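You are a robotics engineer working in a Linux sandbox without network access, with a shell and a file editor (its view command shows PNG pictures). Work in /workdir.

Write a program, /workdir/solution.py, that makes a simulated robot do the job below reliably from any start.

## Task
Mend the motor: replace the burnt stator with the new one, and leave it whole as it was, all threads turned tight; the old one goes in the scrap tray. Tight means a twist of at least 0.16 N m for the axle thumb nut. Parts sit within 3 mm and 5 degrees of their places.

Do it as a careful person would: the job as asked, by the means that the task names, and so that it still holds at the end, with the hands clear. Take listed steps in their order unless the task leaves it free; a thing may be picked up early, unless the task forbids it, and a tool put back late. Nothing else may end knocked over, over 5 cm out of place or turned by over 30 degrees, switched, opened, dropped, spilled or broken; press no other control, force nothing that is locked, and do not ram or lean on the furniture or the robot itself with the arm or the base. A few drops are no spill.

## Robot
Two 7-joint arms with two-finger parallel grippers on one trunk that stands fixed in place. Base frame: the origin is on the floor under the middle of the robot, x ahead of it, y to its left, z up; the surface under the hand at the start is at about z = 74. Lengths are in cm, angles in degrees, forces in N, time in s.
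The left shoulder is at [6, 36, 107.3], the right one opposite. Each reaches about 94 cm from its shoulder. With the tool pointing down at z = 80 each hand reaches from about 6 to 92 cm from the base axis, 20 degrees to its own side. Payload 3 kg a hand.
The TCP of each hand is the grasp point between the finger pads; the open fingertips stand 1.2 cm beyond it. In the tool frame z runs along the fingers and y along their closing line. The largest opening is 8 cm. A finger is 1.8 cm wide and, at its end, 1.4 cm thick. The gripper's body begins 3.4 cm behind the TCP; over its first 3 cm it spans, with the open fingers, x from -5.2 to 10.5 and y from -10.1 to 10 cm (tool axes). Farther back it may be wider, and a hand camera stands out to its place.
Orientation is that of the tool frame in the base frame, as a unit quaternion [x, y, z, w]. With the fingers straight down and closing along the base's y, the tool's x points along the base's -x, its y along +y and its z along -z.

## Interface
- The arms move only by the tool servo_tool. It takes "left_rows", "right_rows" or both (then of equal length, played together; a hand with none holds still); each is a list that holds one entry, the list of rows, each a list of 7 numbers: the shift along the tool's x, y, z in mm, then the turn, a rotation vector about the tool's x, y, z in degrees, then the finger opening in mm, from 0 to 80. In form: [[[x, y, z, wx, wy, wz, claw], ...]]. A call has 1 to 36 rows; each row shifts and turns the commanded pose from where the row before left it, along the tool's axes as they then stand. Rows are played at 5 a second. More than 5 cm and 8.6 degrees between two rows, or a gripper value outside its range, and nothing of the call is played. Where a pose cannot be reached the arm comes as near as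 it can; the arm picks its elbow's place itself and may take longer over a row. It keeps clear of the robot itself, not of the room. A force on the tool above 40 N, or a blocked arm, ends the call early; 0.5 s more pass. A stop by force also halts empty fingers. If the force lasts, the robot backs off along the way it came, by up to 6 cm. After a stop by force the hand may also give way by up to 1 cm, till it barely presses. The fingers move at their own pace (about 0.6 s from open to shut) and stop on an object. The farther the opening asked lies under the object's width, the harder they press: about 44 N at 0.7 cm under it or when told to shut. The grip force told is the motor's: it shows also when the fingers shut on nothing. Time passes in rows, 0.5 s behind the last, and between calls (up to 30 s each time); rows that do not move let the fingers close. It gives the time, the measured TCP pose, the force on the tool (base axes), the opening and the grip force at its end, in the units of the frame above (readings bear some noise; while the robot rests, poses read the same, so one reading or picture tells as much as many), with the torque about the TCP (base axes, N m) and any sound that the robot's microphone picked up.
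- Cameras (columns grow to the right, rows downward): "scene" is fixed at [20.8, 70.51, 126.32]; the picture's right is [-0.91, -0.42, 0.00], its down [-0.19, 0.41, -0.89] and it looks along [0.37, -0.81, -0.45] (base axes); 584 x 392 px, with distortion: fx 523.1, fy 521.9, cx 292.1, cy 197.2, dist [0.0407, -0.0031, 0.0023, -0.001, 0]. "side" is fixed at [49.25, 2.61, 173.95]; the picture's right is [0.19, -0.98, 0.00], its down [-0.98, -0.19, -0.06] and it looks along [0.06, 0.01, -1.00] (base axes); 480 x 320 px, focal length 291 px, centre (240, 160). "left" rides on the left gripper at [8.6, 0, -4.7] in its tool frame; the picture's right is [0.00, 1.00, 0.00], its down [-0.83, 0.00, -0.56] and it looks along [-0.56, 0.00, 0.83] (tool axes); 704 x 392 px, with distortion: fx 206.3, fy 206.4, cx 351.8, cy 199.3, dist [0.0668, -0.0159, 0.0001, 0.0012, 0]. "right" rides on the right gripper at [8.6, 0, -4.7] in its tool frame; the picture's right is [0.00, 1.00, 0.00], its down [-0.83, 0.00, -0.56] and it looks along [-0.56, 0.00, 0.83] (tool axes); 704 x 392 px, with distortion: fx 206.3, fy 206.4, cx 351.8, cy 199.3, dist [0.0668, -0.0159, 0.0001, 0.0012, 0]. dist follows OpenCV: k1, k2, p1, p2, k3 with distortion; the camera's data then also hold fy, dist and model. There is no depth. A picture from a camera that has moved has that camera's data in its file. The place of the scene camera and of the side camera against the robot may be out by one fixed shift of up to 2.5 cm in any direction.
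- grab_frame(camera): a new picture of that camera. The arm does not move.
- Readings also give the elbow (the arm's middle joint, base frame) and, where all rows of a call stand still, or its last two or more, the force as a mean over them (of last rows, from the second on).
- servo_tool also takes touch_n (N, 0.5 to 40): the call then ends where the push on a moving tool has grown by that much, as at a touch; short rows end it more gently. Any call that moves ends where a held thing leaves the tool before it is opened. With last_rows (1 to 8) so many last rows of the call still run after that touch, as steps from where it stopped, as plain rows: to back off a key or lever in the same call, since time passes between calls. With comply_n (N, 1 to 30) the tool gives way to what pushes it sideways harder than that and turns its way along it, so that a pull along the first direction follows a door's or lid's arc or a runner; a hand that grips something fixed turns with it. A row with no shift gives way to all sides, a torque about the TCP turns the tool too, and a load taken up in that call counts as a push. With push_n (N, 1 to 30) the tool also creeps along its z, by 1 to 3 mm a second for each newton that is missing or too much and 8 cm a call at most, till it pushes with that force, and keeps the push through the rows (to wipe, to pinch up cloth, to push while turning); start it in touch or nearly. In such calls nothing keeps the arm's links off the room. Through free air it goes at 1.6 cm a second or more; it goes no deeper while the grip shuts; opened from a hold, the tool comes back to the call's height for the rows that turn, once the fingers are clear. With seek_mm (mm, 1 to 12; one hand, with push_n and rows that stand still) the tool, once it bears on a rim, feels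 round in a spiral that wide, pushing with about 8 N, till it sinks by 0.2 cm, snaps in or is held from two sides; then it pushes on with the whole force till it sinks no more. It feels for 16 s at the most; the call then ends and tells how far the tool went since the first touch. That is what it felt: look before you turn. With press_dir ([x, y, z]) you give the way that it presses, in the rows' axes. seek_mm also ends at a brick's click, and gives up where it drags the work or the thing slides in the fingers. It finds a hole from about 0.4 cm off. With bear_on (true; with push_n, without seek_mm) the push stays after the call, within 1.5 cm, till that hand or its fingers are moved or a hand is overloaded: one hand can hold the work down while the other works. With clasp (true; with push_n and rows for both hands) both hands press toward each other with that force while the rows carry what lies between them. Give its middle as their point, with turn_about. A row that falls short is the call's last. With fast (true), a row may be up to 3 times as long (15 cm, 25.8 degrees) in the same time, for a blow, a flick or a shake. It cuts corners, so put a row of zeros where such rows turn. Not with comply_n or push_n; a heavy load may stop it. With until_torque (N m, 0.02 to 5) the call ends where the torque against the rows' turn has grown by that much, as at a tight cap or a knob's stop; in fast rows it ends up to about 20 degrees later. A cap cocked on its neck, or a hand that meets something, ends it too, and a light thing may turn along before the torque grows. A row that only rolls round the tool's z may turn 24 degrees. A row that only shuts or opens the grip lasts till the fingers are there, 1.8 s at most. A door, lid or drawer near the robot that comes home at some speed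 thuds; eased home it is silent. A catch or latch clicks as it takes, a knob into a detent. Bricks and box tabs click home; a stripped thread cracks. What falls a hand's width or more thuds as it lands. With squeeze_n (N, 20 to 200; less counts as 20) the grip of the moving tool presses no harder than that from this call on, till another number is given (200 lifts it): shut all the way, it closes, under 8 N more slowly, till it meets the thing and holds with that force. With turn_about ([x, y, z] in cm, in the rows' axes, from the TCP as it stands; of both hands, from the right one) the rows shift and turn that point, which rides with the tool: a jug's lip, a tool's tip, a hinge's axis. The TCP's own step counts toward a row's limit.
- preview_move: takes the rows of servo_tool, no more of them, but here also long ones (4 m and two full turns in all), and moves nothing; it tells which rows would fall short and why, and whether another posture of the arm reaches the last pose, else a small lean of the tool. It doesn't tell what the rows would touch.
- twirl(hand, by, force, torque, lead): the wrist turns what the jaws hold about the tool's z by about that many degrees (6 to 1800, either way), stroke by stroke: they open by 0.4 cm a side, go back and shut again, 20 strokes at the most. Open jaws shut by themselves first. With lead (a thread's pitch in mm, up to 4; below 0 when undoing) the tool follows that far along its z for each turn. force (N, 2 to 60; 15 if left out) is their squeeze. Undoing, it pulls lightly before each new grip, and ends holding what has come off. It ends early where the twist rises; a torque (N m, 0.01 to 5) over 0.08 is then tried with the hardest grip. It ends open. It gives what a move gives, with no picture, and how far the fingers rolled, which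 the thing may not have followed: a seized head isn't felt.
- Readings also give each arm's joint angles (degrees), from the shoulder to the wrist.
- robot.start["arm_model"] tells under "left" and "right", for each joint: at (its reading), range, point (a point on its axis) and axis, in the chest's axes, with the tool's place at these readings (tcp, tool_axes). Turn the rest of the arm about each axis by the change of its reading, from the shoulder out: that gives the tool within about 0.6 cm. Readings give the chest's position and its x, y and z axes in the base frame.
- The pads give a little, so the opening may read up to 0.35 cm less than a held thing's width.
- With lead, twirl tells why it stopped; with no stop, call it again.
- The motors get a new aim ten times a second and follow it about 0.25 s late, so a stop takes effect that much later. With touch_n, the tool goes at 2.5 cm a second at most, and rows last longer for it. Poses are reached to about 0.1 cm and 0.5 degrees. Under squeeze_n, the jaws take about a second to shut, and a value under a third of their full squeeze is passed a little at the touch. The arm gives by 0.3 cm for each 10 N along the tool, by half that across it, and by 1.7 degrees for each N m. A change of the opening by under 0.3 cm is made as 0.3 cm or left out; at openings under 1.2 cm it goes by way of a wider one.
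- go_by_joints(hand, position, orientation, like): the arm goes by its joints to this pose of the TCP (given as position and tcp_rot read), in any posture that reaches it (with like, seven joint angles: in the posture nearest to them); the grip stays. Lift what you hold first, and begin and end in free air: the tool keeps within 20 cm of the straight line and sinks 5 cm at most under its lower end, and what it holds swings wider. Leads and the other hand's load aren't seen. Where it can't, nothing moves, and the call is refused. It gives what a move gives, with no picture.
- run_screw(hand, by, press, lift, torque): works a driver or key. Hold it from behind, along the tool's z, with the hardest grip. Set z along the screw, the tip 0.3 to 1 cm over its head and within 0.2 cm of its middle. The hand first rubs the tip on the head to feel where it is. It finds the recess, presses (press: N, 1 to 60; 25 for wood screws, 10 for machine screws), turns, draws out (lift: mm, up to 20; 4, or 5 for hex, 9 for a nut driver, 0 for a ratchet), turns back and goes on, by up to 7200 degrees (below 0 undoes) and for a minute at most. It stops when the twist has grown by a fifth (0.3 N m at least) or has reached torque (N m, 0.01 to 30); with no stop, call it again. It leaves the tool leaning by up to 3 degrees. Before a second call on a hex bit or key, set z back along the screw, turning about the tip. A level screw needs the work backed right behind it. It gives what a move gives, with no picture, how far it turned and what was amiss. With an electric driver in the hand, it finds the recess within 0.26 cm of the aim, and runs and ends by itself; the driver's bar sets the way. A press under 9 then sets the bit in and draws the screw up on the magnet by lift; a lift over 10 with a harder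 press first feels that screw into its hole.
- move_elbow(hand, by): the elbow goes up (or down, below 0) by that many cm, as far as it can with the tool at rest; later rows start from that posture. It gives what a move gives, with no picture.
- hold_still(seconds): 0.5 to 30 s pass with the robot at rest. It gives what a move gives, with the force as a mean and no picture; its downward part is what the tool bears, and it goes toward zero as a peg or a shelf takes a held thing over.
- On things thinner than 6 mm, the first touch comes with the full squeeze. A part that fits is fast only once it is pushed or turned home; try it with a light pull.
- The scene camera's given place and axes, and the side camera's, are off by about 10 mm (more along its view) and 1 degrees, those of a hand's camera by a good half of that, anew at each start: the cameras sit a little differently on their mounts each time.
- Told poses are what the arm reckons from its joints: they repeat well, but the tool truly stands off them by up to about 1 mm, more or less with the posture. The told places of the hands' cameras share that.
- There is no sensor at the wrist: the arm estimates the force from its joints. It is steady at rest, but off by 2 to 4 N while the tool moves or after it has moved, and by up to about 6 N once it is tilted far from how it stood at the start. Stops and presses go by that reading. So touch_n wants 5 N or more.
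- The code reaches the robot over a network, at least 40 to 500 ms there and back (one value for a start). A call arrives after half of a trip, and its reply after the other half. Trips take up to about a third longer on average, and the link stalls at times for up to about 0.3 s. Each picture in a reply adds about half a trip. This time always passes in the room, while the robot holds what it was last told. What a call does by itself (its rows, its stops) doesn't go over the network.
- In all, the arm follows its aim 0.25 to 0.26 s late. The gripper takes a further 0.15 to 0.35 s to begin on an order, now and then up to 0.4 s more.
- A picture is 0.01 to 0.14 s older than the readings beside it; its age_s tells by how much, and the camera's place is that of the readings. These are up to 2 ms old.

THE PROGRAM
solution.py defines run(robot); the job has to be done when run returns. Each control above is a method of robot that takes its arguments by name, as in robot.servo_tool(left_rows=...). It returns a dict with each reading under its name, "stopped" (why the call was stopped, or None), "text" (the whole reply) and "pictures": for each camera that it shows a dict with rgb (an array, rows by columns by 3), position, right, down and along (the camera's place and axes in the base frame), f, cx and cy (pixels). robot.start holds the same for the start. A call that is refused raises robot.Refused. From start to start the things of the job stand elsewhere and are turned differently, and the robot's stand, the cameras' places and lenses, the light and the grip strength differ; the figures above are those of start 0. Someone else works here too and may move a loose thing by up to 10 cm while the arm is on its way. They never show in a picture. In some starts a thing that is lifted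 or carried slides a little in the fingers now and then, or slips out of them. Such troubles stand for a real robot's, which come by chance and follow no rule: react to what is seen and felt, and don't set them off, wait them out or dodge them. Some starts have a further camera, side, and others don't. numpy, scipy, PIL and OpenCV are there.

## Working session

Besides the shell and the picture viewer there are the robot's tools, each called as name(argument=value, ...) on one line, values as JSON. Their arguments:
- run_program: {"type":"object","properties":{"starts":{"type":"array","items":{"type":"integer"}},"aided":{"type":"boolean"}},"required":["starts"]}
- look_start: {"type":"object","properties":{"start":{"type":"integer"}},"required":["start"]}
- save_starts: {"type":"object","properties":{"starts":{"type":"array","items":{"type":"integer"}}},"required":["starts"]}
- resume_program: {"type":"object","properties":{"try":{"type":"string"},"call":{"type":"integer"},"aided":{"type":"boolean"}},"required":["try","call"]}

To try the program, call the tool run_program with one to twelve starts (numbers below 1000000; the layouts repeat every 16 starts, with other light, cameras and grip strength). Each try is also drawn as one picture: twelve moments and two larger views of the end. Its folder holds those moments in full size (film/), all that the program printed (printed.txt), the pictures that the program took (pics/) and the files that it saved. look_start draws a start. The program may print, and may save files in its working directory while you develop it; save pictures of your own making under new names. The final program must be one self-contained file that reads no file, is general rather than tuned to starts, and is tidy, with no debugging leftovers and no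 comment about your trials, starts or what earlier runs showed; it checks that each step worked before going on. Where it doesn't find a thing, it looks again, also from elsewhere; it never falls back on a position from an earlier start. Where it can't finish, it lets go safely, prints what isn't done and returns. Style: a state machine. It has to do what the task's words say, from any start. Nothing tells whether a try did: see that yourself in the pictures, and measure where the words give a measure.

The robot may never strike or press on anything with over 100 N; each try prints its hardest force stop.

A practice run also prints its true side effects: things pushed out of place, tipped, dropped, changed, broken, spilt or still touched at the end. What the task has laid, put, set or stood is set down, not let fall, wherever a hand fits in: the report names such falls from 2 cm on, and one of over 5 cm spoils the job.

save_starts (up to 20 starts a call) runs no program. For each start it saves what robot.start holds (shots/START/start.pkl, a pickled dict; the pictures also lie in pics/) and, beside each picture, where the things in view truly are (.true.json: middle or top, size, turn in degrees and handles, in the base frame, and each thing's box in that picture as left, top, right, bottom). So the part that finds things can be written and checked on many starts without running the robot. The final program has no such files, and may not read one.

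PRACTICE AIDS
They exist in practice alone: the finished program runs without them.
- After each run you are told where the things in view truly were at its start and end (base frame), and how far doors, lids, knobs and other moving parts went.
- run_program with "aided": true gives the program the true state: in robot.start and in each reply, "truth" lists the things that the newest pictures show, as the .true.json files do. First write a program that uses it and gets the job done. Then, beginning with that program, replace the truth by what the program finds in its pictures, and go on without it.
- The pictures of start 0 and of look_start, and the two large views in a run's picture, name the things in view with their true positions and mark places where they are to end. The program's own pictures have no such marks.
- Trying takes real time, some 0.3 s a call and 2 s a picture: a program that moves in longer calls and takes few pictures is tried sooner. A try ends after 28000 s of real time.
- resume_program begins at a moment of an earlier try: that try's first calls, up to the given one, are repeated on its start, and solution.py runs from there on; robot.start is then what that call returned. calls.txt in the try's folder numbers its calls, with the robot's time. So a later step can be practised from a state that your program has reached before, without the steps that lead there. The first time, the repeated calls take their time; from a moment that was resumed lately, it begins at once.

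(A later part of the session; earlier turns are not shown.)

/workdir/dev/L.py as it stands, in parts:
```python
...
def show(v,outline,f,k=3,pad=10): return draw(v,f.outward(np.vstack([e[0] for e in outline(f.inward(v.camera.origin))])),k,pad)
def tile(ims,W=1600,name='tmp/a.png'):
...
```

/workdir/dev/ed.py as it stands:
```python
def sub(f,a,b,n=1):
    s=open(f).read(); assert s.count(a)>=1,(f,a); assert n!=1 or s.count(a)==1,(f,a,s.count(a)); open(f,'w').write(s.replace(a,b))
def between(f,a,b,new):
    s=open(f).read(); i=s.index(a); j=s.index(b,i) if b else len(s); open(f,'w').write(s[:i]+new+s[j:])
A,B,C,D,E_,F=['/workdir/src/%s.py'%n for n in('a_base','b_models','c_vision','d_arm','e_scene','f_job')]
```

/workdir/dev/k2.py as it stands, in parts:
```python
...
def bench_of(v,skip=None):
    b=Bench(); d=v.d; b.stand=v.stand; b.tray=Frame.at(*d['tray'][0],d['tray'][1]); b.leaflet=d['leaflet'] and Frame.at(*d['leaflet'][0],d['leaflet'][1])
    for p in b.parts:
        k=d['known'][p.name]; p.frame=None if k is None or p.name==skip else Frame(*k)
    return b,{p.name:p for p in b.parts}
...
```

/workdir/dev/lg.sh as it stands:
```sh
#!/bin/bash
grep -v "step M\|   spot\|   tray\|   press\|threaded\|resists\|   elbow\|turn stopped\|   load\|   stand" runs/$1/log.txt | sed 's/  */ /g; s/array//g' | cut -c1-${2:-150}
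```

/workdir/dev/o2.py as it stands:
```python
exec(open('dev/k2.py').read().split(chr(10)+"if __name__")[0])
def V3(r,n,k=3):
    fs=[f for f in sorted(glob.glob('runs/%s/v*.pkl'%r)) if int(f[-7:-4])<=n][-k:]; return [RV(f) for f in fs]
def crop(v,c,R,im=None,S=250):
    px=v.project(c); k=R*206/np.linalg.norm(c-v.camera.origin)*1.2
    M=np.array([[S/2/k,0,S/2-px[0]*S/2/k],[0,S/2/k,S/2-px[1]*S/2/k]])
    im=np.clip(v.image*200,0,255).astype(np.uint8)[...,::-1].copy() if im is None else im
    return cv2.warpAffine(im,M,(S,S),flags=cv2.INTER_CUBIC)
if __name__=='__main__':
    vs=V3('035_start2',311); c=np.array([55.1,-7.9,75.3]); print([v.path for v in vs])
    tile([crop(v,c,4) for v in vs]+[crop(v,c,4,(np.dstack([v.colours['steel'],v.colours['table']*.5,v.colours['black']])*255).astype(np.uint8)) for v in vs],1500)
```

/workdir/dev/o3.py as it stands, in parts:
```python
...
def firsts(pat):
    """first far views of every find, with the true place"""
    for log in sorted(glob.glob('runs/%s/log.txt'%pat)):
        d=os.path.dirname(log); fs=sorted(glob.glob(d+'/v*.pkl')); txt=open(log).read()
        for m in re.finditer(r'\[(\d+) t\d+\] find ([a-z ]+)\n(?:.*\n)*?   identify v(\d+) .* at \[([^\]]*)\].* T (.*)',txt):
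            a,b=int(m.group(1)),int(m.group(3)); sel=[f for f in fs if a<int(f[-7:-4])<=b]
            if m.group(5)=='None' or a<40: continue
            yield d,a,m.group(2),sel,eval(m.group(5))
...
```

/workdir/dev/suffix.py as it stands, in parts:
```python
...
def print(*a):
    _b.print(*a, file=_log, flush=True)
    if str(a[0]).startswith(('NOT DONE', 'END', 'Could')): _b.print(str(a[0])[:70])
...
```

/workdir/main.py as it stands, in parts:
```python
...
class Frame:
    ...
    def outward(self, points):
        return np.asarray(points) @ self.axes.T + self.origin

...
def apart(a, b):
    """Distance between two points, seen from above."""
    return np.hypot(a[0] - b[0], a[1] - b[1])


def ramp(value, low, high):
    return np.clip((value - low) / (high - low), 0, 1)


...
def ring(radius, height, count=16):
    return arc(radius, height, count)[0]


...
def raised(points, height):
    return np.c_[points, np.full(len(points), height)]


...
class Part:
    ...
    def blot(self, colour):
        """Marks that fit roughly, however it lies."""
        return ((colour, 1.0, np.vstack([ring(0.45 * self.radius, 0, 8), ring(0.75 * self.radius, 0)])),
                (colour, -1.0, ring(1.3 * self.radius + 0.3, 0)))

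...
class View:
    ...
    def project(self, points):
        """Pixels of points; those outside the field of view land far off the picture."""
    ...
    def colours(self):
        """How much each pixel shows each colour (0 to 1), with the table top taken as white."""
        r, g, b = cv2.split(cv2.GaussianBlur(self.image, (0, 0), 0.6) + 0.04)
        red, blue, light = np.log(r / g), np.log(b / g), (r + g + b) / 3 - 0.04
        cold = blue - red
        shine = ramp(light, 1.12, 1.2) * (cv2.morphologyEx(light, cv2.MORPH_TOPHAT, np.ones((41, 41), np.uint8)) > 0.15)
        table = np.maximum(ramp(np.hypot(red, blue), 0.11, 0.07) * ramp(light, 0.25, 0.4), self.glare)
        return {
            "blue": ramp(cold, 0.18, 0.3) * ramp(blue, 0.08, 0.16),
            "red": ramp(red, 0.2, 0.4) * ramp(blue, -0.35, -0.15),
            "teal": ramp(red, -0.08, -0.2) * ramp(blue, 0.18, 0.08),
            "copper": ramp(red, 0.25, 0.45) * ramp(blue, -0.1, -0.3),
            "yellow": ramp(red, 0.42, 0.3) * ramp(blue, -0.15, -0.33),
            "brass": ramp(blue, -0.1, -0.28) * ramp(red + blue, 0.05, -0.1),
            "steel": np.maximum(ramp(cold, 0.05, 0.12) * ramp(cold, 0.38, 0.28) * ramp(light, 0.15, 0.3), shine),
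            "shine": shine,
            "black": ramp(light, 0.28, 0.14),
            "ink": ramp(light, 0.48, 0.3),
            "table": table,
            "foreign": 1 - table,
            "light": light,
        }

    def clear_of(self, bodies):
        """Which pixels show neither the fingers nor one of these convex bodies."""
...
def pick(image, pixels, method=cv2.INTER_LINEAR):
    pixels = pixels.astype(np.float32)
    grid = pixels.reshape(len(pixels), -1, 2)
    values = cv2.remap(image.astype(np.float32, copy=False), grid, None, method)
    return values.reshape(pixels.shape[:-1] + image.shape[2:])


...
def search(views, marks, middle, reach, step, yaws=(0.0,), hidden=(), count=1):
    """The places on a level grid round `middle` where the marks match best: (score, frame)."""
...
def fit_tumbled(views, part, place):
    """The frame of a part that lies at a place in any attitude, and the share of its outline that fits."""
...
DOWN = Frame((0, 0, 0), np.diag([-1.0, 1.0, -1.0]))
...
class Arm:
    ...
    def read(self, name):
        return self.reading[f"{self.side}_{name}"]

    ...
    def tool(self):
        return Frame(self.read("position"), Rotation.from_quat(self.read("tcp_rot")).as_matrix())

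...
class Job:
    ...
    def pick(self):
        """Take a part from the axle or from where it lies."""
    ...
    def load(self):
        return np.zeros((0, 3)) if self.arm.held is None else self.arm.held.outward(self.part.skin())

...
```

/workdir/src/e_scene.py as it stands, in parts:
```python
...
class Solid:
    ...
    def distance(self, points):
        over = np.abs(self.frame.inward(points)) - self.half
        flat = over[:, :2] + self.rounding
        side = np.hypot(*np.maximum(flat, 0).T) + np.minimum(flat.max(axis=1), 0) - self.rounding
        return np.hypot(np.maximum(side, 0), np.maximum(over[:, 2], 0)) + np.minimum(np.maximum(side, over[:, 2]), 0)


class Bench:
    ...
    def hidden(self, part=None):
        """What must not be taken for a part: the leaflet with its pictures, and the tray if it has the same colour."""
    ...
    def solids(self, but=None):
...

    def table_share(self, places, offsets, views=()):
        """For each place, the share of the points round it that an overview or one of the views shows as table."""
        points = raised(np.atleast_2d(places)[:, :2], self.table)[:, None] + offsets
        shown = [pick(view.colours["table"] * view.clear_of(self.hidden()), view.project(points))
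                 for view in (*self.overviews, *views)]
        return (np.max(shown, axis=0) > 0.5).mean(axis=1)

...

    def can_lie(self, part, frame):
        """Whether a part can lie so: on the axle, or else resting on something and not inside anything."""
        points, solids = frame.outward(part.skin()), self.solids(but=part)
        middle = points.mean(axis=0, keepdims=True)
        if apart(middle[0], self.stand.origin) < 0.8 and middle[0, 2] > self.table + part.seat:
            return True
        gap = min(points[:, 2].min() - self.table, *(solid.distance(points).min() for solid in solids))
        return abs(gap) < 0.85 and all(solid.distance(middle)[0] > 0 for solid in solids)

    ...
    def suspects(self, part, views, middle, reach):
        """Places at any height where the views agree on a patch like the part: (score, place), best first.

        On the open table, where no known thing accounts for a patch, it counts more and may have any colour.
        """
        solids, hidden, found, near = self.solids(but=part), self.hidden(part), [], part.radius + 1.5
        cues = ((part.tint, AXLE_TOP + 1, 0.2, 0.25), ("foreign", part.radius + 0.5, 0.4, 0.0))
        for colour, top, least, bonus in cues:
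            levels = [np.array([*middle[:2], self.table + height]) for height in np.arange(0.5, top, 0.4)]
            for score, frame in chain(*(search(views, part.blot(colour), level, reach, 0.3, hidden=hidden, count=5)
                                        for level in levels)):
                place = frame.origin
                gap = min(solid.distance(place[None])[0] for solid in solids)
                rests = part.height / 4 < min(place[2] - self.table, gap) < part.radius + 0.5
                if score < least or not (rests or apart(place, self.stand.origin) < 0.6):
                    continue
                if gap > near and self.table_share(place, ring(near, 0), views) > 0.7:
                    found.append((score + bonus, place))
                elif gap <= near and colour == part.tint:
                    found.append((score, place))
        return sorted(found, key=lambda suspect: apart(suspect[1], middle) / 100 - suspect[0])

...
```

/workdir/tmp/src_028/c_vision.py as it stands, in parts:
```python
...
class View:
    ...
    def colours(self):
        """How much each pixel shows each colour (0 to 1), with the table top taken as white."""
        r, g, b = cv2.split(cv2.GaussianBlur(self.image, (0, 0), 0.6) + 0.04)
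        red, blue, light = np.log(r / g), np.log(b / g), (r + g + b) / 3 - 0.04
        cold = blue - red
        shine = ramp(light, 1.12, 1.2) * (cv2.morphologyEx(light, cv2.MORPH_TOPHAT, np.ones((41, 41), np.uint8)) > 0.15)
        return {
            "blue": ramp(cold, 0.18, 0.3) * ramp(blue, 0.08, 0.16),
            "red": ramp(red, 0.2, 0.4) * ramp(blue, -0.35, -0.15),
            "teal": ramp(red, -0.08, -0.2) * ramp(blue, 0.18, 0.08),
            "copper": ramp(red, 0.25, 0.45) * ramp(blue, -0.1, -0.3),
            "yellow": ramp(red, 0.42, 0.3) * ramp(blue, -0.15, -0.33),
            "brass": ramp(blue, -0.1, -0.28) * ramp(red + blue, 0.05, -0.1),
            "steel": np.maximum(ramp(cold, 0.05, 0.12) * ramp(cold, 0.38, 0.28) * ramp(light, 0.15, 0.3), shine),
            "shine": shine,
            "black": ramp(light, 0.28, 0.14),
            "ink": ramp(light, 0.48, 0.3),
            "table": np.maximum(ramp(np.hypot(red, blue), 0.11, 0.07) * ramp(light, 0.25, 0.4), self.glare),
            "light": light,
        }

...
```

```bash
cd /workdir; dev/lg.sh 037_start162 170 | cut -c1-150 | head -60; dev/lg.sh 037_start162 | tail -4; for r in runs/037_*; do echo "$r $(grep -c TOSS $r/log.txt) tosses; identifies $(grep -c 'identify' $r/log.txt) none $(grep -c 'identify.*None T' $r/log.txt)"; grep -h "Setback\|NOT\|not to be found" $r/log.txt | grep -v tossed | cut -c1-110; done
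```

```text
[0 t0] survey 
[4 t3] measure 
[22 t41] find new stator
 identify v037 new stator at [ 61.48 -16.64 74.89] -> [ 61.53 -16.56 73.99] y38.2 t0 T ([61.5, -16.5], 74.0, 129.0, 0)
[37 t66] unscrew thumb nut
[91 t172] park thumb nut
 parking [56.47 -6.04 75.57 0. -0.03] 4.52
TOSS thumb nut row 0 of 17
Setback in 'park' (thumb nut): tossed
[93 t176] recover thumb nut
[94 t177] find thumb nut
 identify v105 thumb nut at [ 65.21 -14.7 75.29] -> [ 64.74 -14.78 75.62] y-172.8 t154 T ([65.0, -14.7], 73.8, -138.0, 159)
[105 t191] pick thumb nut
 grasp [ 65.03 -14.77 76.46 179.73 3. ] 4.548923410143065 right
[112 t211] park thumb nut
 parking [ 57.34 -6.52 76.48 -30. 48. ] 4.52
[119 t229] find thumb nut
 identify v129 thumb nut at [55.53 -5.16 74.89] -> [55.38 -5.1 75.24] y122.2 t178 T ([55.4, -5.1], 74.0, -7.0, 180)
[129 t244] pick thumb nut
 grasp [ 55.41 -5.1 75.54 -20.26 48. ] 4.536761050731198 right
[136 t259] park thumb nut
 parking [ 53.58 -6.05 75.76 0. -28. ] 4.52
TOSS thumb nut row 8 of 13
Setback in 'park' (thumb nut): tossed
[137 t264] recover thumb nut
[138 t266] find thumb nut
 identify v148 thumb nut at [56.55 -6.07 74.89] -> [56.47 -6.07 75.21] y-120.3 t178 T ([56.5, -6.0], 74.0, 18.0, 180)
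[148 t281] pick thumb nut
 grasp [ 56.48 -6.05 75.53 -67.83 -27. ] 4.556095433123497 right
[157 t301] park thumb nut
 parking [53.42 -6.06 75.75 0. 48. ] 4.52
[164 t316] find thumb nut
 identify v174 thumb nut at [ 39.63 -16.79 75.69] -> None T ([52.9, -5.6], 73.5, 90.0, 90)
 identify v179 thumb nut at [39.63 9.01 74.89] -> None T ([52.9, -5.6], 73.5, 90.0, 90)
 identify v185 thumb nut at [ 60.93 -16.19 76.09] -> None T ([52.9, -5.6], 73.5, 90.0, 90)
 identify v197 thumb nut at [52.48 -5.54 75.69] -> None T ([52.9, -5.6], 73.5, 90.0, 90)
 identify v203 thumb nut at [71.08 -9.44 78.49] -> None T ([52.9, -5.6], 73.5, 90.0, 90)
 identify v212 thumb nut at [ 71.08 -20.54 78.49] -> None T ([52.9, -5.6], 73.5, 90.0, 90)
 identify v223 thumb nut at [69.08 -9.74 78.49] -> None T ([52.9, -5.6], 73.5, 90.0, 90)
 identify v229 thumb nut at [68.18 -8.84 76.09] -> None T ([52.9, -5.6], 73.5, 90.0, 90)
 identify v234 thumb nut at [ 65.78 -12.74 75.29] -> None T ([52.9, -5.6], 73.5, 90.0, 90)
 identify v248 thumb nut at [ 70.48 -22.74 79.29] -> None T ([52.9, -5.6], 73.5, 90.0, 90)
 identify v255 thumb nut at [ 68.38 -22.44 79.69] -> None T ([52.9, -5.6], 73.5, 90.0, 90)
 identify v264 thumb nut at [ 62.08 -19.14 76.89] -> None T ([52.9, -5.6], 73.5, 90.0, 90)
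 identify v274 thumb nut at [70.48 -7.54 78.89] -> None T ([52.9, -5.6], 73.5, 90.0, 90)
 identify v280 thumb nut at [ 72.58 -11.44 75.69] -> None T ([52.9, -5.6], 73.5, 90.0, 90)
 identify v285 thumb nut at [68.38 -6.94 79.69] -> None T ([52.9, -5.6], 73.5, 90.0, 90)
 identify v299 thumb nut at [ 39.68 -24.24 75.69] -> None T ([52.9, -5.6], 73.5, 90.0, 90)
 identify v304 thumb nut at [ 39.68 -19.14 74.49] -> None T ([52.9, -5.6], 73.5, 90.0, 90)
 identify v308 thumb nut at [ 38.78 -22.74 74.49] -> None T ([52.9, -5.6], 73.5, 90.0, 90)
 identify v329 thumb nut at [39.68 23.66 75.29] -> None T ([52.9, -5.6], 73.5, 90.0, 90)
 identify v334 thumb nut at [39.08 6.86 75.69] -> None T ([52.9, -5.6], 73.5, 90.0, 90)
 identify v338 thumb nut at [39.68 21.26 75.69] -> None T ([52.9, -5.6], 73.5, 90.0, 90)
 identify v355 thumb nut at [101.08 -36.74 83.69] -> None T ([52.9, -5.6], 73.5, 90.0, 90)
 identify v368 thumb nut at [64.78 -1.64 75.29] -> None T ([52.9, -5.6], 73.5, 90.0, 90)
 identify v373 thumb nut at [67.78 2.56 78.49] -> None T ([52.9, -5.6], 73.5, 90.0, 90)
 identify v378 thumb nut at [66.58 1.06 77.29] -> None T ([52.9, -5.6], 73.5, 90.0, 90)
 identify v388 thumb nut at [ 35.88 -27.14 74.49] -> None T ([52.9, -5.6], 73.5, 90.0, 90)
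The thumb nut is not to be found.
[388 t705] find thumb nut
The thumb nut is not to be found.
[610 t1107] recover thumb nut
NOT DONE: new stator not fitted, bell not fitted, collar not fitted, thumb nut not fitted, burnt stator not in the tray, nut not tight
END calls 614 t 1118 cpu 85
runs/037_start160 4 tosses; identifies 9 none 0
Setback in 'pick' (thumb nut): it slipped from the fingers
Setback in 'fit_on' (thumb nut): it slipped from the fingers
runs/037_start162 2 tosses; identifies 55 none 51
The thumb nut is not to be found.
The thumb nut is not to be found.
NOT DONE: new stator not fitted, bell not fitted, collar not fitted, thumb nut not fitted, burnt stator not in
runs/037_start164 4 tosses; identifies 7 none 0
Setback in 'pick' (burnt stator): it slipped from the fingers
Setback in 'pick' (bell): it slipped from the fingers
runs/037_start165 4 tosses; identifies 6 none 0
Setback in 'park' (burnt stator): it is not between the fingers
runs/037_start166 3 tosses; identifies 4 none 0
runs/037_start167 4 tosses; identifies 5 none 0
runs/037_start168 4 tosses; identifies 5 none 0
runs/037_start169 4 tosses; identifies 7 none 0
runs/037_start170 4 tosses; identifies 5 none 0
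runs/037_start171 2 tosses; identifies 4 none 0
Setback in 'pick' (collar): it slipped from the fingers
runs/037_start172 4 tosses; identifies 7 none 0
runs/037_start173 4 tosses; identifies 5 none 0
```

```bash
cd /workdir; cat > dev/p2.py <<'P'
exec(open('dev/o2.py').read().split(chr(10)+"if __name__")[0])
print([f[-7:-4] for f in sorted(glob.glob('runs/037_start162/v*.pkl'))][25:50])
ims=[]; c=np.array([52.9,-5.6,75.3])
for n,k,pl,reach in ((169,2,(53.4,-6,75),19),(197,3,(52.48,-5.54,75.69),1.5)):
    vs=V3('037_start162',n,k); b,P=bench_of(vs[0],'thumb nut'); part=P['thumb nut']; pl=np.array(pl)
    print([(v.path[-7:-4],v.tool.origin,round((v.tool@DOWN).yaw)) for v in vs])
    S=b.suspects(part,vs,pl,reach); print(n,[(round(float(s),2),q) for s,q in S[:6]])
    for s,q in S[:2]:
        f,sh=fit_tumbled(vs,part,q); print('  ',f.outward((0,0,.65)),f.tilt,sh,b.can_lie(part,f))
    ims+=[crop(v,c,4) for v in vs]+[crop(v,c,4,(np.dstack([v.colours['steel'],v.colours['table']*.5,v.colours['black']])*255).astype(np.uint8)) for v in vs]
ims+=[show(v,part.outline,fit_tumbled(vs,part,S[0][1])[0],3,15) for v in vs]
v=V3('037_start162',169,2)[0]; ims+=[v.rgb[...,::-1],(np.dstack([v.colours['steel'],v.colours['table']*.5,v.colours['black']])*255).astype(np.uint8)]
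tile(ims,1500)
P
OMP_NUM_THREADS=1 python3 dev/p2.py
```

```text
['169', '172', '174', '177', '179', '182', '185', '188', '190', '192', '195', '197', '200', '203', '206', '209', '212', '215', '217', '220', '223', '226', '229', '232', '234']
[('167', array([53.15, -6.01, 90.01]), 90), ('169', array([53.23, -5.98, 89.95]), 0)]
169 [(0.52, array([ 60.9 , -16.2 ,  76.09])), (0.51, array([69.3 , -9.3 , 78.49])), (0.47, array([ 60.6 , -16.2 ,  76.49])), (0.48, array([67.8 , -9.3 , 78.89])), (0.47, array([69.  , -9.6 , 79.29])), (0.43, array([ 60.3 , -15.9 ,  76.89]))]
   [ 61.05 -16.26  76.49] 79.46302738092884 0.5117647058823529 True
   [70.12 -8.83 77.49] 40.14505033857914 0.5683453237410072 False
[('192', array([ 70.46, -16.04,  90.  ]), -90), ('195', array([52.47, -5.57, 82.69]), 0), ('197', array([52.5 , -5.5 , 82.68]), 90)]
197 [(0.56, array([52.78, -5.84, 75.69])), (0.5, array([52.18, -5.54, 75.29])), (0.47, array([52.48, -4.64, 75.69])), (0.45, array([53.38, -4.64, 74.89]))]
   [52.69 -5.62 75.27] 76.25499936931132 0.5 True
   [52.87 -5.62 75.25] 88.6775245775032 0.7601626016260162 True
```

View /workdir/tmp/a.png

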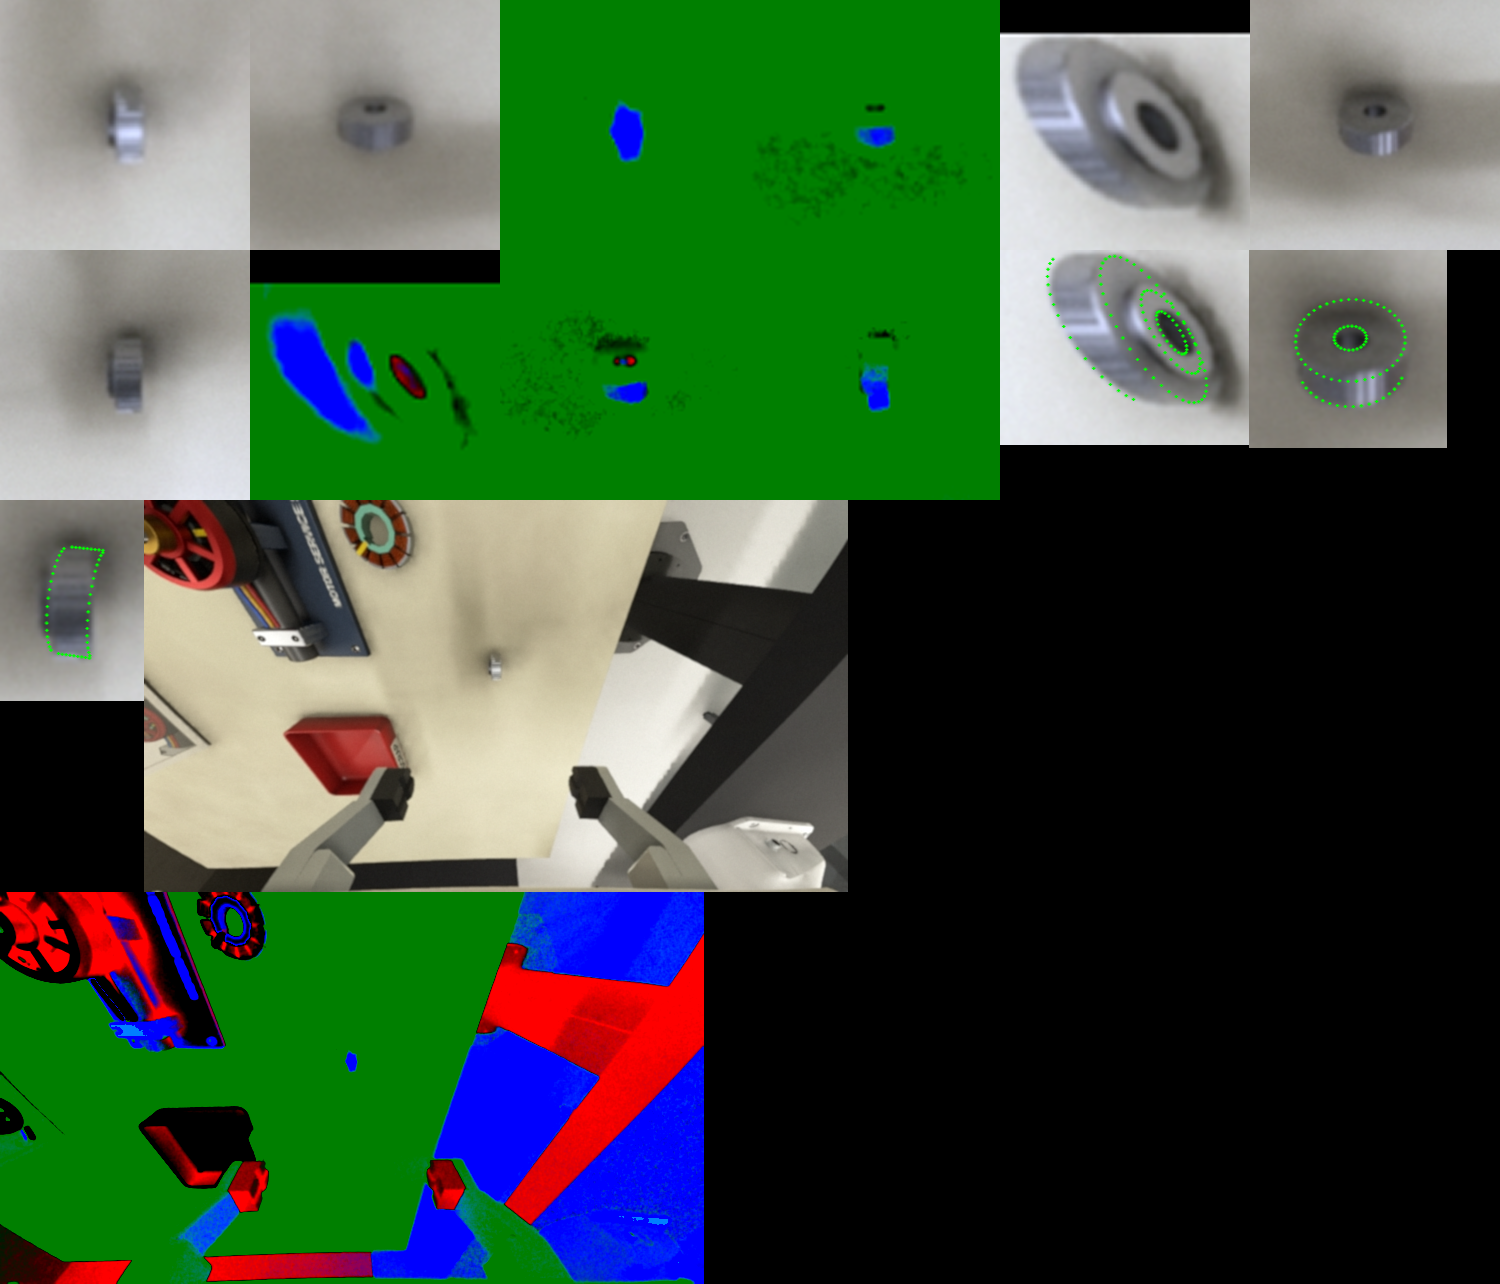

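```bash
cd /workdir; cat > dev/p7.py <<'P'
exec(open('dev/o2.py').read().split(chr(10)+"if __name__")[0])
def contrast(v):
    light=cv2.GaussianBlur(v.image,(0,0),0.6).mean(2)
    back=cv2.morphologyEx(light,cv2.MORPH_CLOSE,np.ones((61,61),np.uint8))
    return 1-light/back
def busy(v):
    L=np.log(cv2.GaussianBlur(v.image,(0,0),1.2).mean(2)+.05)
    g=np.hypot(cv2.Sobel(L,-1,1,0),cv2.Sobel(L,-1,0,1))/8
    return cv2.morphologyEx(g,cv2.MORPH_CLOSE,cv2.getStructuringElement(cv2.MORPH_ELLIPSE,(15,15)))
if __name__=='__main__':
  ims=[]
  for r,n in (('037_start162',3),('037_start162',4),('037_start162',169),('037_start162',195),('035_start2',311)):
    v=V3(r,n,1)[0]; s=lambda a:cv2.resize(a,None,fx=.7,fy=.7,interpolation=cv2.INTER_AREA)
    ims+=[s(v.rgb[...,::-1]),s((np.dstack([v.colours['steel'],v.colours['table']*.5,v.colours['black']])*255).astype(np.uint8)),s((np.dstack([ramp(contrast(v),.15,.3),ramp(busy(v),.012,.025),0*v.glare])*255).astype(np.uint8))]
  tile(ims,1500)
P
OMP_NUM_THREADS=1 python3 dev/p7.py
```

```text
(no output)
```

View /workdir/tmp/a.png

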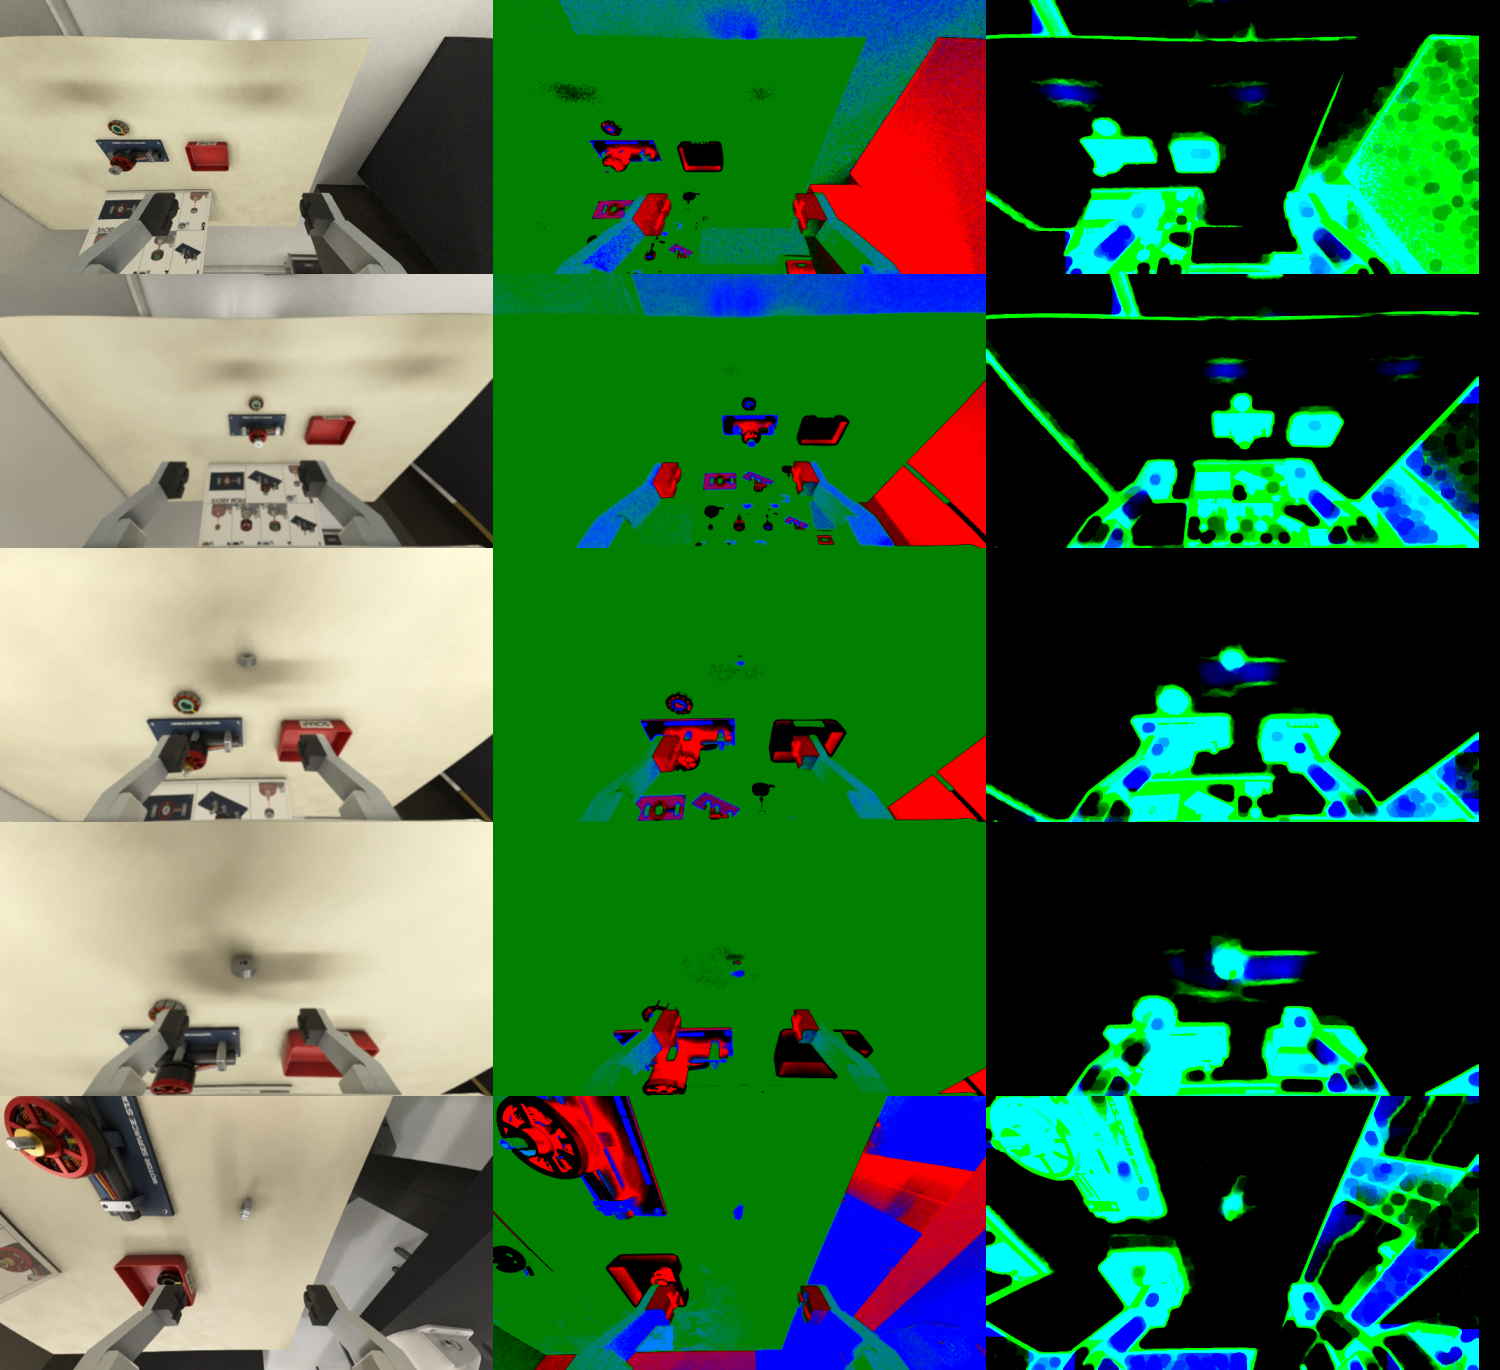

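```bash
cd /workdir; python3 - <<'P'
exec(open('dev/ed.py').read())
sub(C, '''        table = np.maximum(ramp(np.hypot(red, blue), 0.11, 0.07) * ramp(light, 0.25, 0.4), self.glare)
''', '''        steepness = np.hypot(*np.gradient(np.log(cv2.GaussianBlur(light, (0, 0), 1.2) + 0.1)))
''')
sub(C, '''            "table": table,
            "foreign": 1 - table,
''', '''            "table": np.maximum(ramp(np.hypot(red, blue), 0.11, 0.07) * ramp(light, 0.25, 0.4), self.glare),
            "detail": ramp(cv2.morphologyEx(steepness, cv2.MORPH_CLOSE, np.ones((15, 15), np.uint8)), 0.018, 0.032),
''')
between(E_, '    def table_share(', '    def can_lie(', '''    def table_share(self, views, places, offsets):
        """For each place, the share of the points round it that one of the views shows as table top."""
        points = raised(np.atleast_2d(places)[:, :2], self.table)[:, None] + offsets
        shown = [pick(view.colours["table"] * view.clear_of(self.hidden()), view.project(points)) for view in views]
        return (np.max(shown, axis=0) > 0.5).mean(axis=1)

    def is_bare_table(self, places, radius):
        return self.table_share(self.overviews, places, np.vstack([ring(radius, 0), ring(radius / 2, 0, 8)])) > 0.9

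''')
sub(E_, 'self.table_share(place, ring(near, 0), views)', 'self.table_share(views, place, ring(near, 0))')
sub(E_, '("foreign", part.radius + 0.5, 0.4, 0.0)', '("detail", part.radius + 0.5, 0.3, 0.25)')
P
cat > dev/p8.py <<'P'
exec(open('dev/o3.py').read().split(chr(10)+"if __name__")[0])
def one(c):
    d,a,p,sel,T=c; vs=[RV(f) for f in sel]; z0=vs[0].tool.origin
    far=[v for v in vs[:3] if np.linalg.norm(v.tool.origin[:2]-z0[:2])<1.0 and v.tool.origin[2]>89] or vs[:1]
    b,P=bench_of(far[0],p); part=P[p]; so=b.solids(but=part); out={}
    if apart(far[0].tool.origin,T[0])>19: return None
    close=[v for v in vs[-3:] if apart(v.tool.origin,T[0])<3 and v.tool.origin[2]<89]
    for name,V_,mid,reach in (('far',far,far[0].tool.origin,19),('close',close,np.array([*T[0],0]),1.5)):
      for colour in (part.tint,'detail'):
        t=f=0
        for h in np.arange(.5,part.radius+.5,.4) if V_ else ():
            for s,fr in search(V_,part.blot(colour),np.array([*mid[:2],b.table+h]),reach,.3,hidden=b.hidden(part),count=5):
                q=fr.origin
                if min(o.distance(q[None])[0] for o in so)>part.radius+1.5 and h>part.height/4:
                    if apart(q,T[0])<1.5: t=max(t,s)
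                    elif apart(q,T[0])>part.radius+2 and s>.2 and b.table_share(V_,q,ring(part.radius+1.5,0))>.7: f=max(f,s)
        out[name,colour=='detail']=(t,f) if V_ else (np.nan,0)
    gap=min(o.distance(np.array([[*T[0],b.table+.7]]))[0] for o in so)
    return p,d[5:],a,T[3],gap>part.radius+1.7,out
if __name__=='__main__':
    C=[c for pat in ('028_*','035_*','036_*','037_*') for c in firsts(pat)]; R=[r for r in Pool(2).map(one,C,2) if r]; pickle.dump(R,open('tmp/p8.pkl','wb'))
    for p in PARTS:
        rs=[r for r in R if r[0]==p]; print(p,len(rs),sum(r[4] for r in rs))
        for k in (('far',False),('far',True),('close',False),('close',True)):
            print('  ',k,'true',np.sort([r[5][k][0] for r in rs if r[4] and r[5][k][0]==r[5][k][0]])[:9],'false',np.sort([r[5][k][1] for r in rs])[-5:])
P
time OMP_NUM_THREADS=1 python3 dev/p8.py
```

```text
burnt stator 51 31
   ('far', False) true [0.   0.58 0.71 0.72 0.72 0.74 0.74 0.74 0.74] false [0.   0.35 0.36 0.38 0.79]
   ('far', True) true [0.   0.63 0.64 0.64 0.64 0.65 0.65 0.66 0.67] false [0.6  0.6  0.61 0.67 0.72]
   ('close', False) true [0.73 0.86 0.95 0.95 0.95 0.95 0.96 0.97 0.97] false [0 0 0 0 0]
   ('close', True) true [0.66 0.66 0.67 0.73 0.74 0.74 0.75 0.75 0.75] false [0 0 0 0 0]
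new stator 37 22
   ('far', False) true [0.11 0.14 0.17 0.18 0.41 0.59 0.59 0.6  0.6 ] false [0 0 0 0 0]
   ('far', True) true [0.55 0.6  0.62 0.63 0.69 0.73 0.73 0.75 0.77] false [0.57 0.63 0.64 0.8  0.82]
   ('close', False) true [0.22 0.23 0.35 0.36 0.57 0.59 0.59 0.6  0.61] false [0 0 0 0 0]
   ('close', True) true [0.56 0.59 0.63 0.63 0.63 0.65 0.67 0.68 0.71] false [0 0 0 0 0]
bell 43 22
   ('far', False) true [0.   0.37 0.38 0.38 0.4  0.48 0.58 0.59 0.77] false [0.   0.   0.   0.3  0.77]
   ('far', True) true [0.   0.5  0.63 0.63 0.68 0.79 0.79 0.8  0.81] false [0.42 0.42 0.42 0.42 0.86]
   ('close', False) true [0.43 0.43 0.53 0.56 0.6  0.63 0.63 0.8  0.8 ] false [0 0 0 0 0]
   ('close', True) true [0.57 0.59 0.65 0.68 0.68 0.73 0.77 0.79 0.8 ] false [0 0 0 0 0]
collar 19 11
   ('far', False) true [0.   0.99 1.   1.   1.   1.   1.   1.   1.  ] false [0. 0. 0. 0. 1.]
   ('far', True) true [0.   0.47 0.57 0.59 0.61 0.61 0.62 0.63 0.63] false [0.   0.   0.61 0.62 0.69]
   ('close', False) true [1. 1. 1. 1. 1. 1. 1. 1. 1.] false [0 0 0 0 0]
   ('close', True) true [0.57 0.61 0.62 0.63 0.63 0.64 0.64 0.65 0.67] false [0 0 0 0 0]
thumb nut 29 21
   ('far', False) true [0.   0.   0.44 0.45 0.91 0.93 0.99 0.99 0.99] false [0.   0.   0.   0.   0.36]
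   ('far', True) true [0.   0.   0.53 0.6  0.62 0.66 0.74 0.76 0.77] false [0.   0.   0.5  0.52 0.58]
   ('close', False) true [0.99 1.   1.   1.   1.   1.   1.   1.   1.  ] false [0 0 0 0 0]
   ('close', True) true [0.56 0.59 0.62 0.64 0.64 0.65 0.65 0.66 0.67] false [0 0 0 0 0]
real	0m42.298s
user	1m14.269s
sys	0m7.655s
```

```bash
cd /workdir; python3 - <<'P'
import pickle
R=pickle.load(open('tmp/p8.pkl','rb'))
for r in R:
    o=r[5]
    if o['far',True][1]>.3 or (r[4] and o['far',False][0]<.5): print(r[0],r[1],r[2],'tilt',r[3],'open',r[4],'tint %.2f/%.2f'%o['far',False],'detail %.2f/%.2f'%o['far',True])
P
```

```text
bell 028_start121 175 tilt 0 open True tint 0.00/0.77 detail 0.00/0.86
burnt stator 028_start121 360 tilt 0 open True tint 0.78/0.00 detail 0.71/0.60
burnt stator 028_start121 374 tilt 0 open True tint 0.76/0.00 detail 0.68/0.59
burnt stator 028_start121 387 tilt 0 open True tint 0.76/0.00 detail 0.68/0.58
burnt stator 028_start121 400 tilt 0 open True tint 0.75/0.00 detail 0.67/0.57
burnt stator 028_start121 426 tilt 0 open True tint 0.75/0.00 detail 0.69/0.61
burnt stator 028_start121 439 tilt 0 open True tint 0.74/0.00 detail 0.69/0.59
burnt stator 028_start121 465 tilt 0 open True tint 0.74/0.00 detail 0.65/0.57
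burnt stator 028_start121 478 tilt 0 open True tint 0.72/0.00 detail 0.65/0.58
burnt stator 028_start121 491 tilt 0 open True tint 0.74/0.00 detail 0.64/0.59
burnt stator 028_start121 504 tilt 0 open True tint 0.71/0.00 detail 0.64/0.59
burnt stator 028_start121 517 tilt 0 open True tint 0.72/0.00 detail 0.64/0.60
bell 035_start12 305 tilt 0 open True tint 0.83/0.00 detail 0.79/0.35
new stator 035_start2 174 tilt 0 open True tint 0.41/0.00 detail 0.55/0.47
thumb nut 035_start2 305 tilt 90 open True tint 0.44/0.00 detail 0.92/0.00
thumb nut 035_start2 486 tilt 90 open True tint 0.45/0.00 detail 0.94/0.00
collar 035_start26 277 tilt 0 open True tint 1.00/0.00 detail 0.59/0.69
bell 035_start3 117 tilt 0 open False tint 0.00/0.00 detail 0.00/0.38
new stator 035_start5 191 tilt 90 open True tint 0.18/0.00 detail 0.77/0.00
new stator 035_start5 278 tilt 0 open True tint 0.64/0.00 detail 0.91/0.44
new stator 035_start9 218 tilt 90 open True tint 0.14/0.00 detail 0.87/0.00
bell 035_start9 296 tilt 180 open True tint 0.38/0.00 detail 0.50/0.00
bell 035_start9 323 tilt 90 open True tint 0.38/0.00 detail 0.79/0.00
collar 036_start1 387 tilt 0 open True tint 0.00/1.00 detail 0.00/0.61
bell 036_start12 292 tilt 90 open True tint 0.48/0.00 detail 0.81/0.00
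bell 036_start12 317 tilt 0 open True tint 0.87/0.00 detail 0.84/0.42
bell 036_start155 118 tilt 0 open False tint 0.00/0.00 detail 0.00/0.38
bell 036_start158 125 tilt 0 open False tint 0.00/0.00 detail 0.00/0.42
burnt stator 036_start158 157 tilt 0 open True tint 0.00/0.79 detail 0.00/0.67
bell 036_start159 230 tilt 0 open False tint 0.78/0.00 detail 0.74/0.42
thumb nut 036_start160 89 tilt 66 open False tint 0.00/0.36 detail 0.00/0.58
new stator 036_start160 565 tilt 0 open False tint 0.00/0.00 detail 0.00/0.53
burnt stator 036_start162 181 tilt 90 open True tint 0.58/0.35 detail 0.84/0.46
burnt stator 036_start162 203 tilt 0 open True tint 0.90/0.36 detail 0.76/0.45
bell 036_start162 288 tilt 0 open False tint 0.00/0.00 detail 0.00/0.42
collar 036_start162 313 tilt 0 open True tint 1.00/0.00 detail 0.70/0.62
burnt stator 036_start163 155 tilt 180 open False tint 0.00/0.00 detail 0.00/0.52
new stator 037_start160 183 tilt 0 open False tint 0.64/0.00 detail 0.00/0.43
new stator 037_start160 206 tilt 0 open False tint 0.43/0.00 detail 0.00/0.64
new stator 037_start160 245 tilt 180 open False tint 0.16/0.00 detail 0.46/0.46
new stator 037_start160 267 tilt 90 open True tint 0.17/0.00 detail 0.79/0.82
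new stator 037_start160 289 tilt 0 open True tint 0.61/0.00 detail 0.80/0.80
new stator 037_start160 313 tilt 0 open False tint 0.00/0.00 detail 0.00/0.57
thumb nut 037_start162 138 tilt 180 open True tint 0.91/0.00 detail 0.62/0.50
thumb nut 037_start162 164 tilt 90 open True tint 0.00/0.00 detail 0.93/0.00
thumb nut 037_start162 388 tilt 90 open True tint 0.00/0.00 detail 0.92/0.00
bell 037_start165 119 tilt 0 open False tint 0.00/0.00 detail 0.00/0.36
burnt stator 037_start167 162 tilt 0 open True tint 0.93/0.00 detail 0.68/0.46
new stator 037_start167 212 tilt 10 open False tint 0.00/0.00 detail 0.00/0.51
new stator 037_start167 229 tilt 10 open False tint 0.00/0.00 detail 0.57/0.48
bell 037_start169 195 tilt 180 open True tint 0.37/0.00 detail 0.63/0.00
bell 037_start169 242 tilt 90 open True tint 0.40/0.00 detail 0.80/0.00
burnt stator 037_start171 184 tilt 0 open True tint 0.82/0.38 detail 0.90/0.72
thumb nut 037_start172 90 tilt 0 open True tint 1.00/0.00 detail 0.00/0.52
new stator 037_start172 258 tilt 90 open True tint 0.11/0.00 detail 0.69/0.63
```

```bash
cd /workdir; cat > dev/p9.py <<'P'
exec(open('dev/o3.py').read().split(chr(10)+"if __name__")[0])
ims=[]
for r,n in (('037_start160',267),('028_start121',360),('037_start171',184),('035_start26',277),('037_start172',90),('037_start172',258)):
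    d,a,p,sel,T=[c for c in firsts(r) if c[1]==n][0]; vs=[RV(f) for f in sel]; z0=vs[0].tool.origin
    far=[v for v in vs[:3] if np.linalg.norm(v.tool.origin[:2]-z0[:2])<1.0 and v.tool.origin[2]>89] or vs[:1]
    b,P=bench_of(far[0],p); part=P[p]; so=b.solids(but=part); best=(0,None)
    for h in np.arange(.5,part.radius+.5,.4):
        for s,fr in search(far,part.blot('detail'),np.array([*z0[:2],b.table+h]),19,.3,hidden=b.hidden(part),count=5):
            q=fr.origin
            if min(o.distance(q[None])[0] for o in so)>part.radius+1.5 and h>part.height/4 and apart(q,T[0])>part.radius+2 and s>best[0] and b.table_share(far,q,ring(part.radius+1.5,0))>.7: best=(s,q)
    print(r,p,best,T,len(far))
    for v in far[:2]:
        im=v.rgb[...,::-1].copy(); im[...,1]=np.maximum(im[...,1],v.colours['detail']*170); cv2.polylines(im,[v.project(best[1]+ring(part.radius,0)).astype(np.int32)],True,(0,0,255),2); ims.append(cv2.resize(im,None,fx=.55,fy=.55,interpolation=cv2.INTER_AREA))
tile(ims,1560)
P
OMP_NUM_THREADS=1 python3 dev/p9.py
```

```text
037_start160 new stator (np.float64(0.8218867778778076), array([49.59, -7.06, 74.53])) ([50.0, -14.0], 74.0, 87.0, 90) 2
028_start121 burnt stator (np.float64(0.5984386205673218), array([71.18,  9.03, 76.51])) ([52.4, 12.9], 74.4, -62.0, 0) 2
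037_start171 burnt stator (np.float64(0.7153559327125549), array([53.82, 11.12, 76.48])) ([52.5, -3.5], 74.0, -87.0, 0) 2
035_start26 collar (np.float64(0.6882398724555969), array([97.19, 19.83, 74.55])) ([81.6, 32.1], 74.0, -68.0, 0) 3
037_start172 thumb nut (np.float64(0.5227782726287842), array([50.65, -6.18, 75.31])) ([71.4, -11.0], 74.0, -163.0, 0) 2
037_start172 new stator (np.float64(0.6269582509994507), array([ 49.87, -30.83,  75.31])) ([64.7, -27.0], 73.2, -89.0, 90) 3
```

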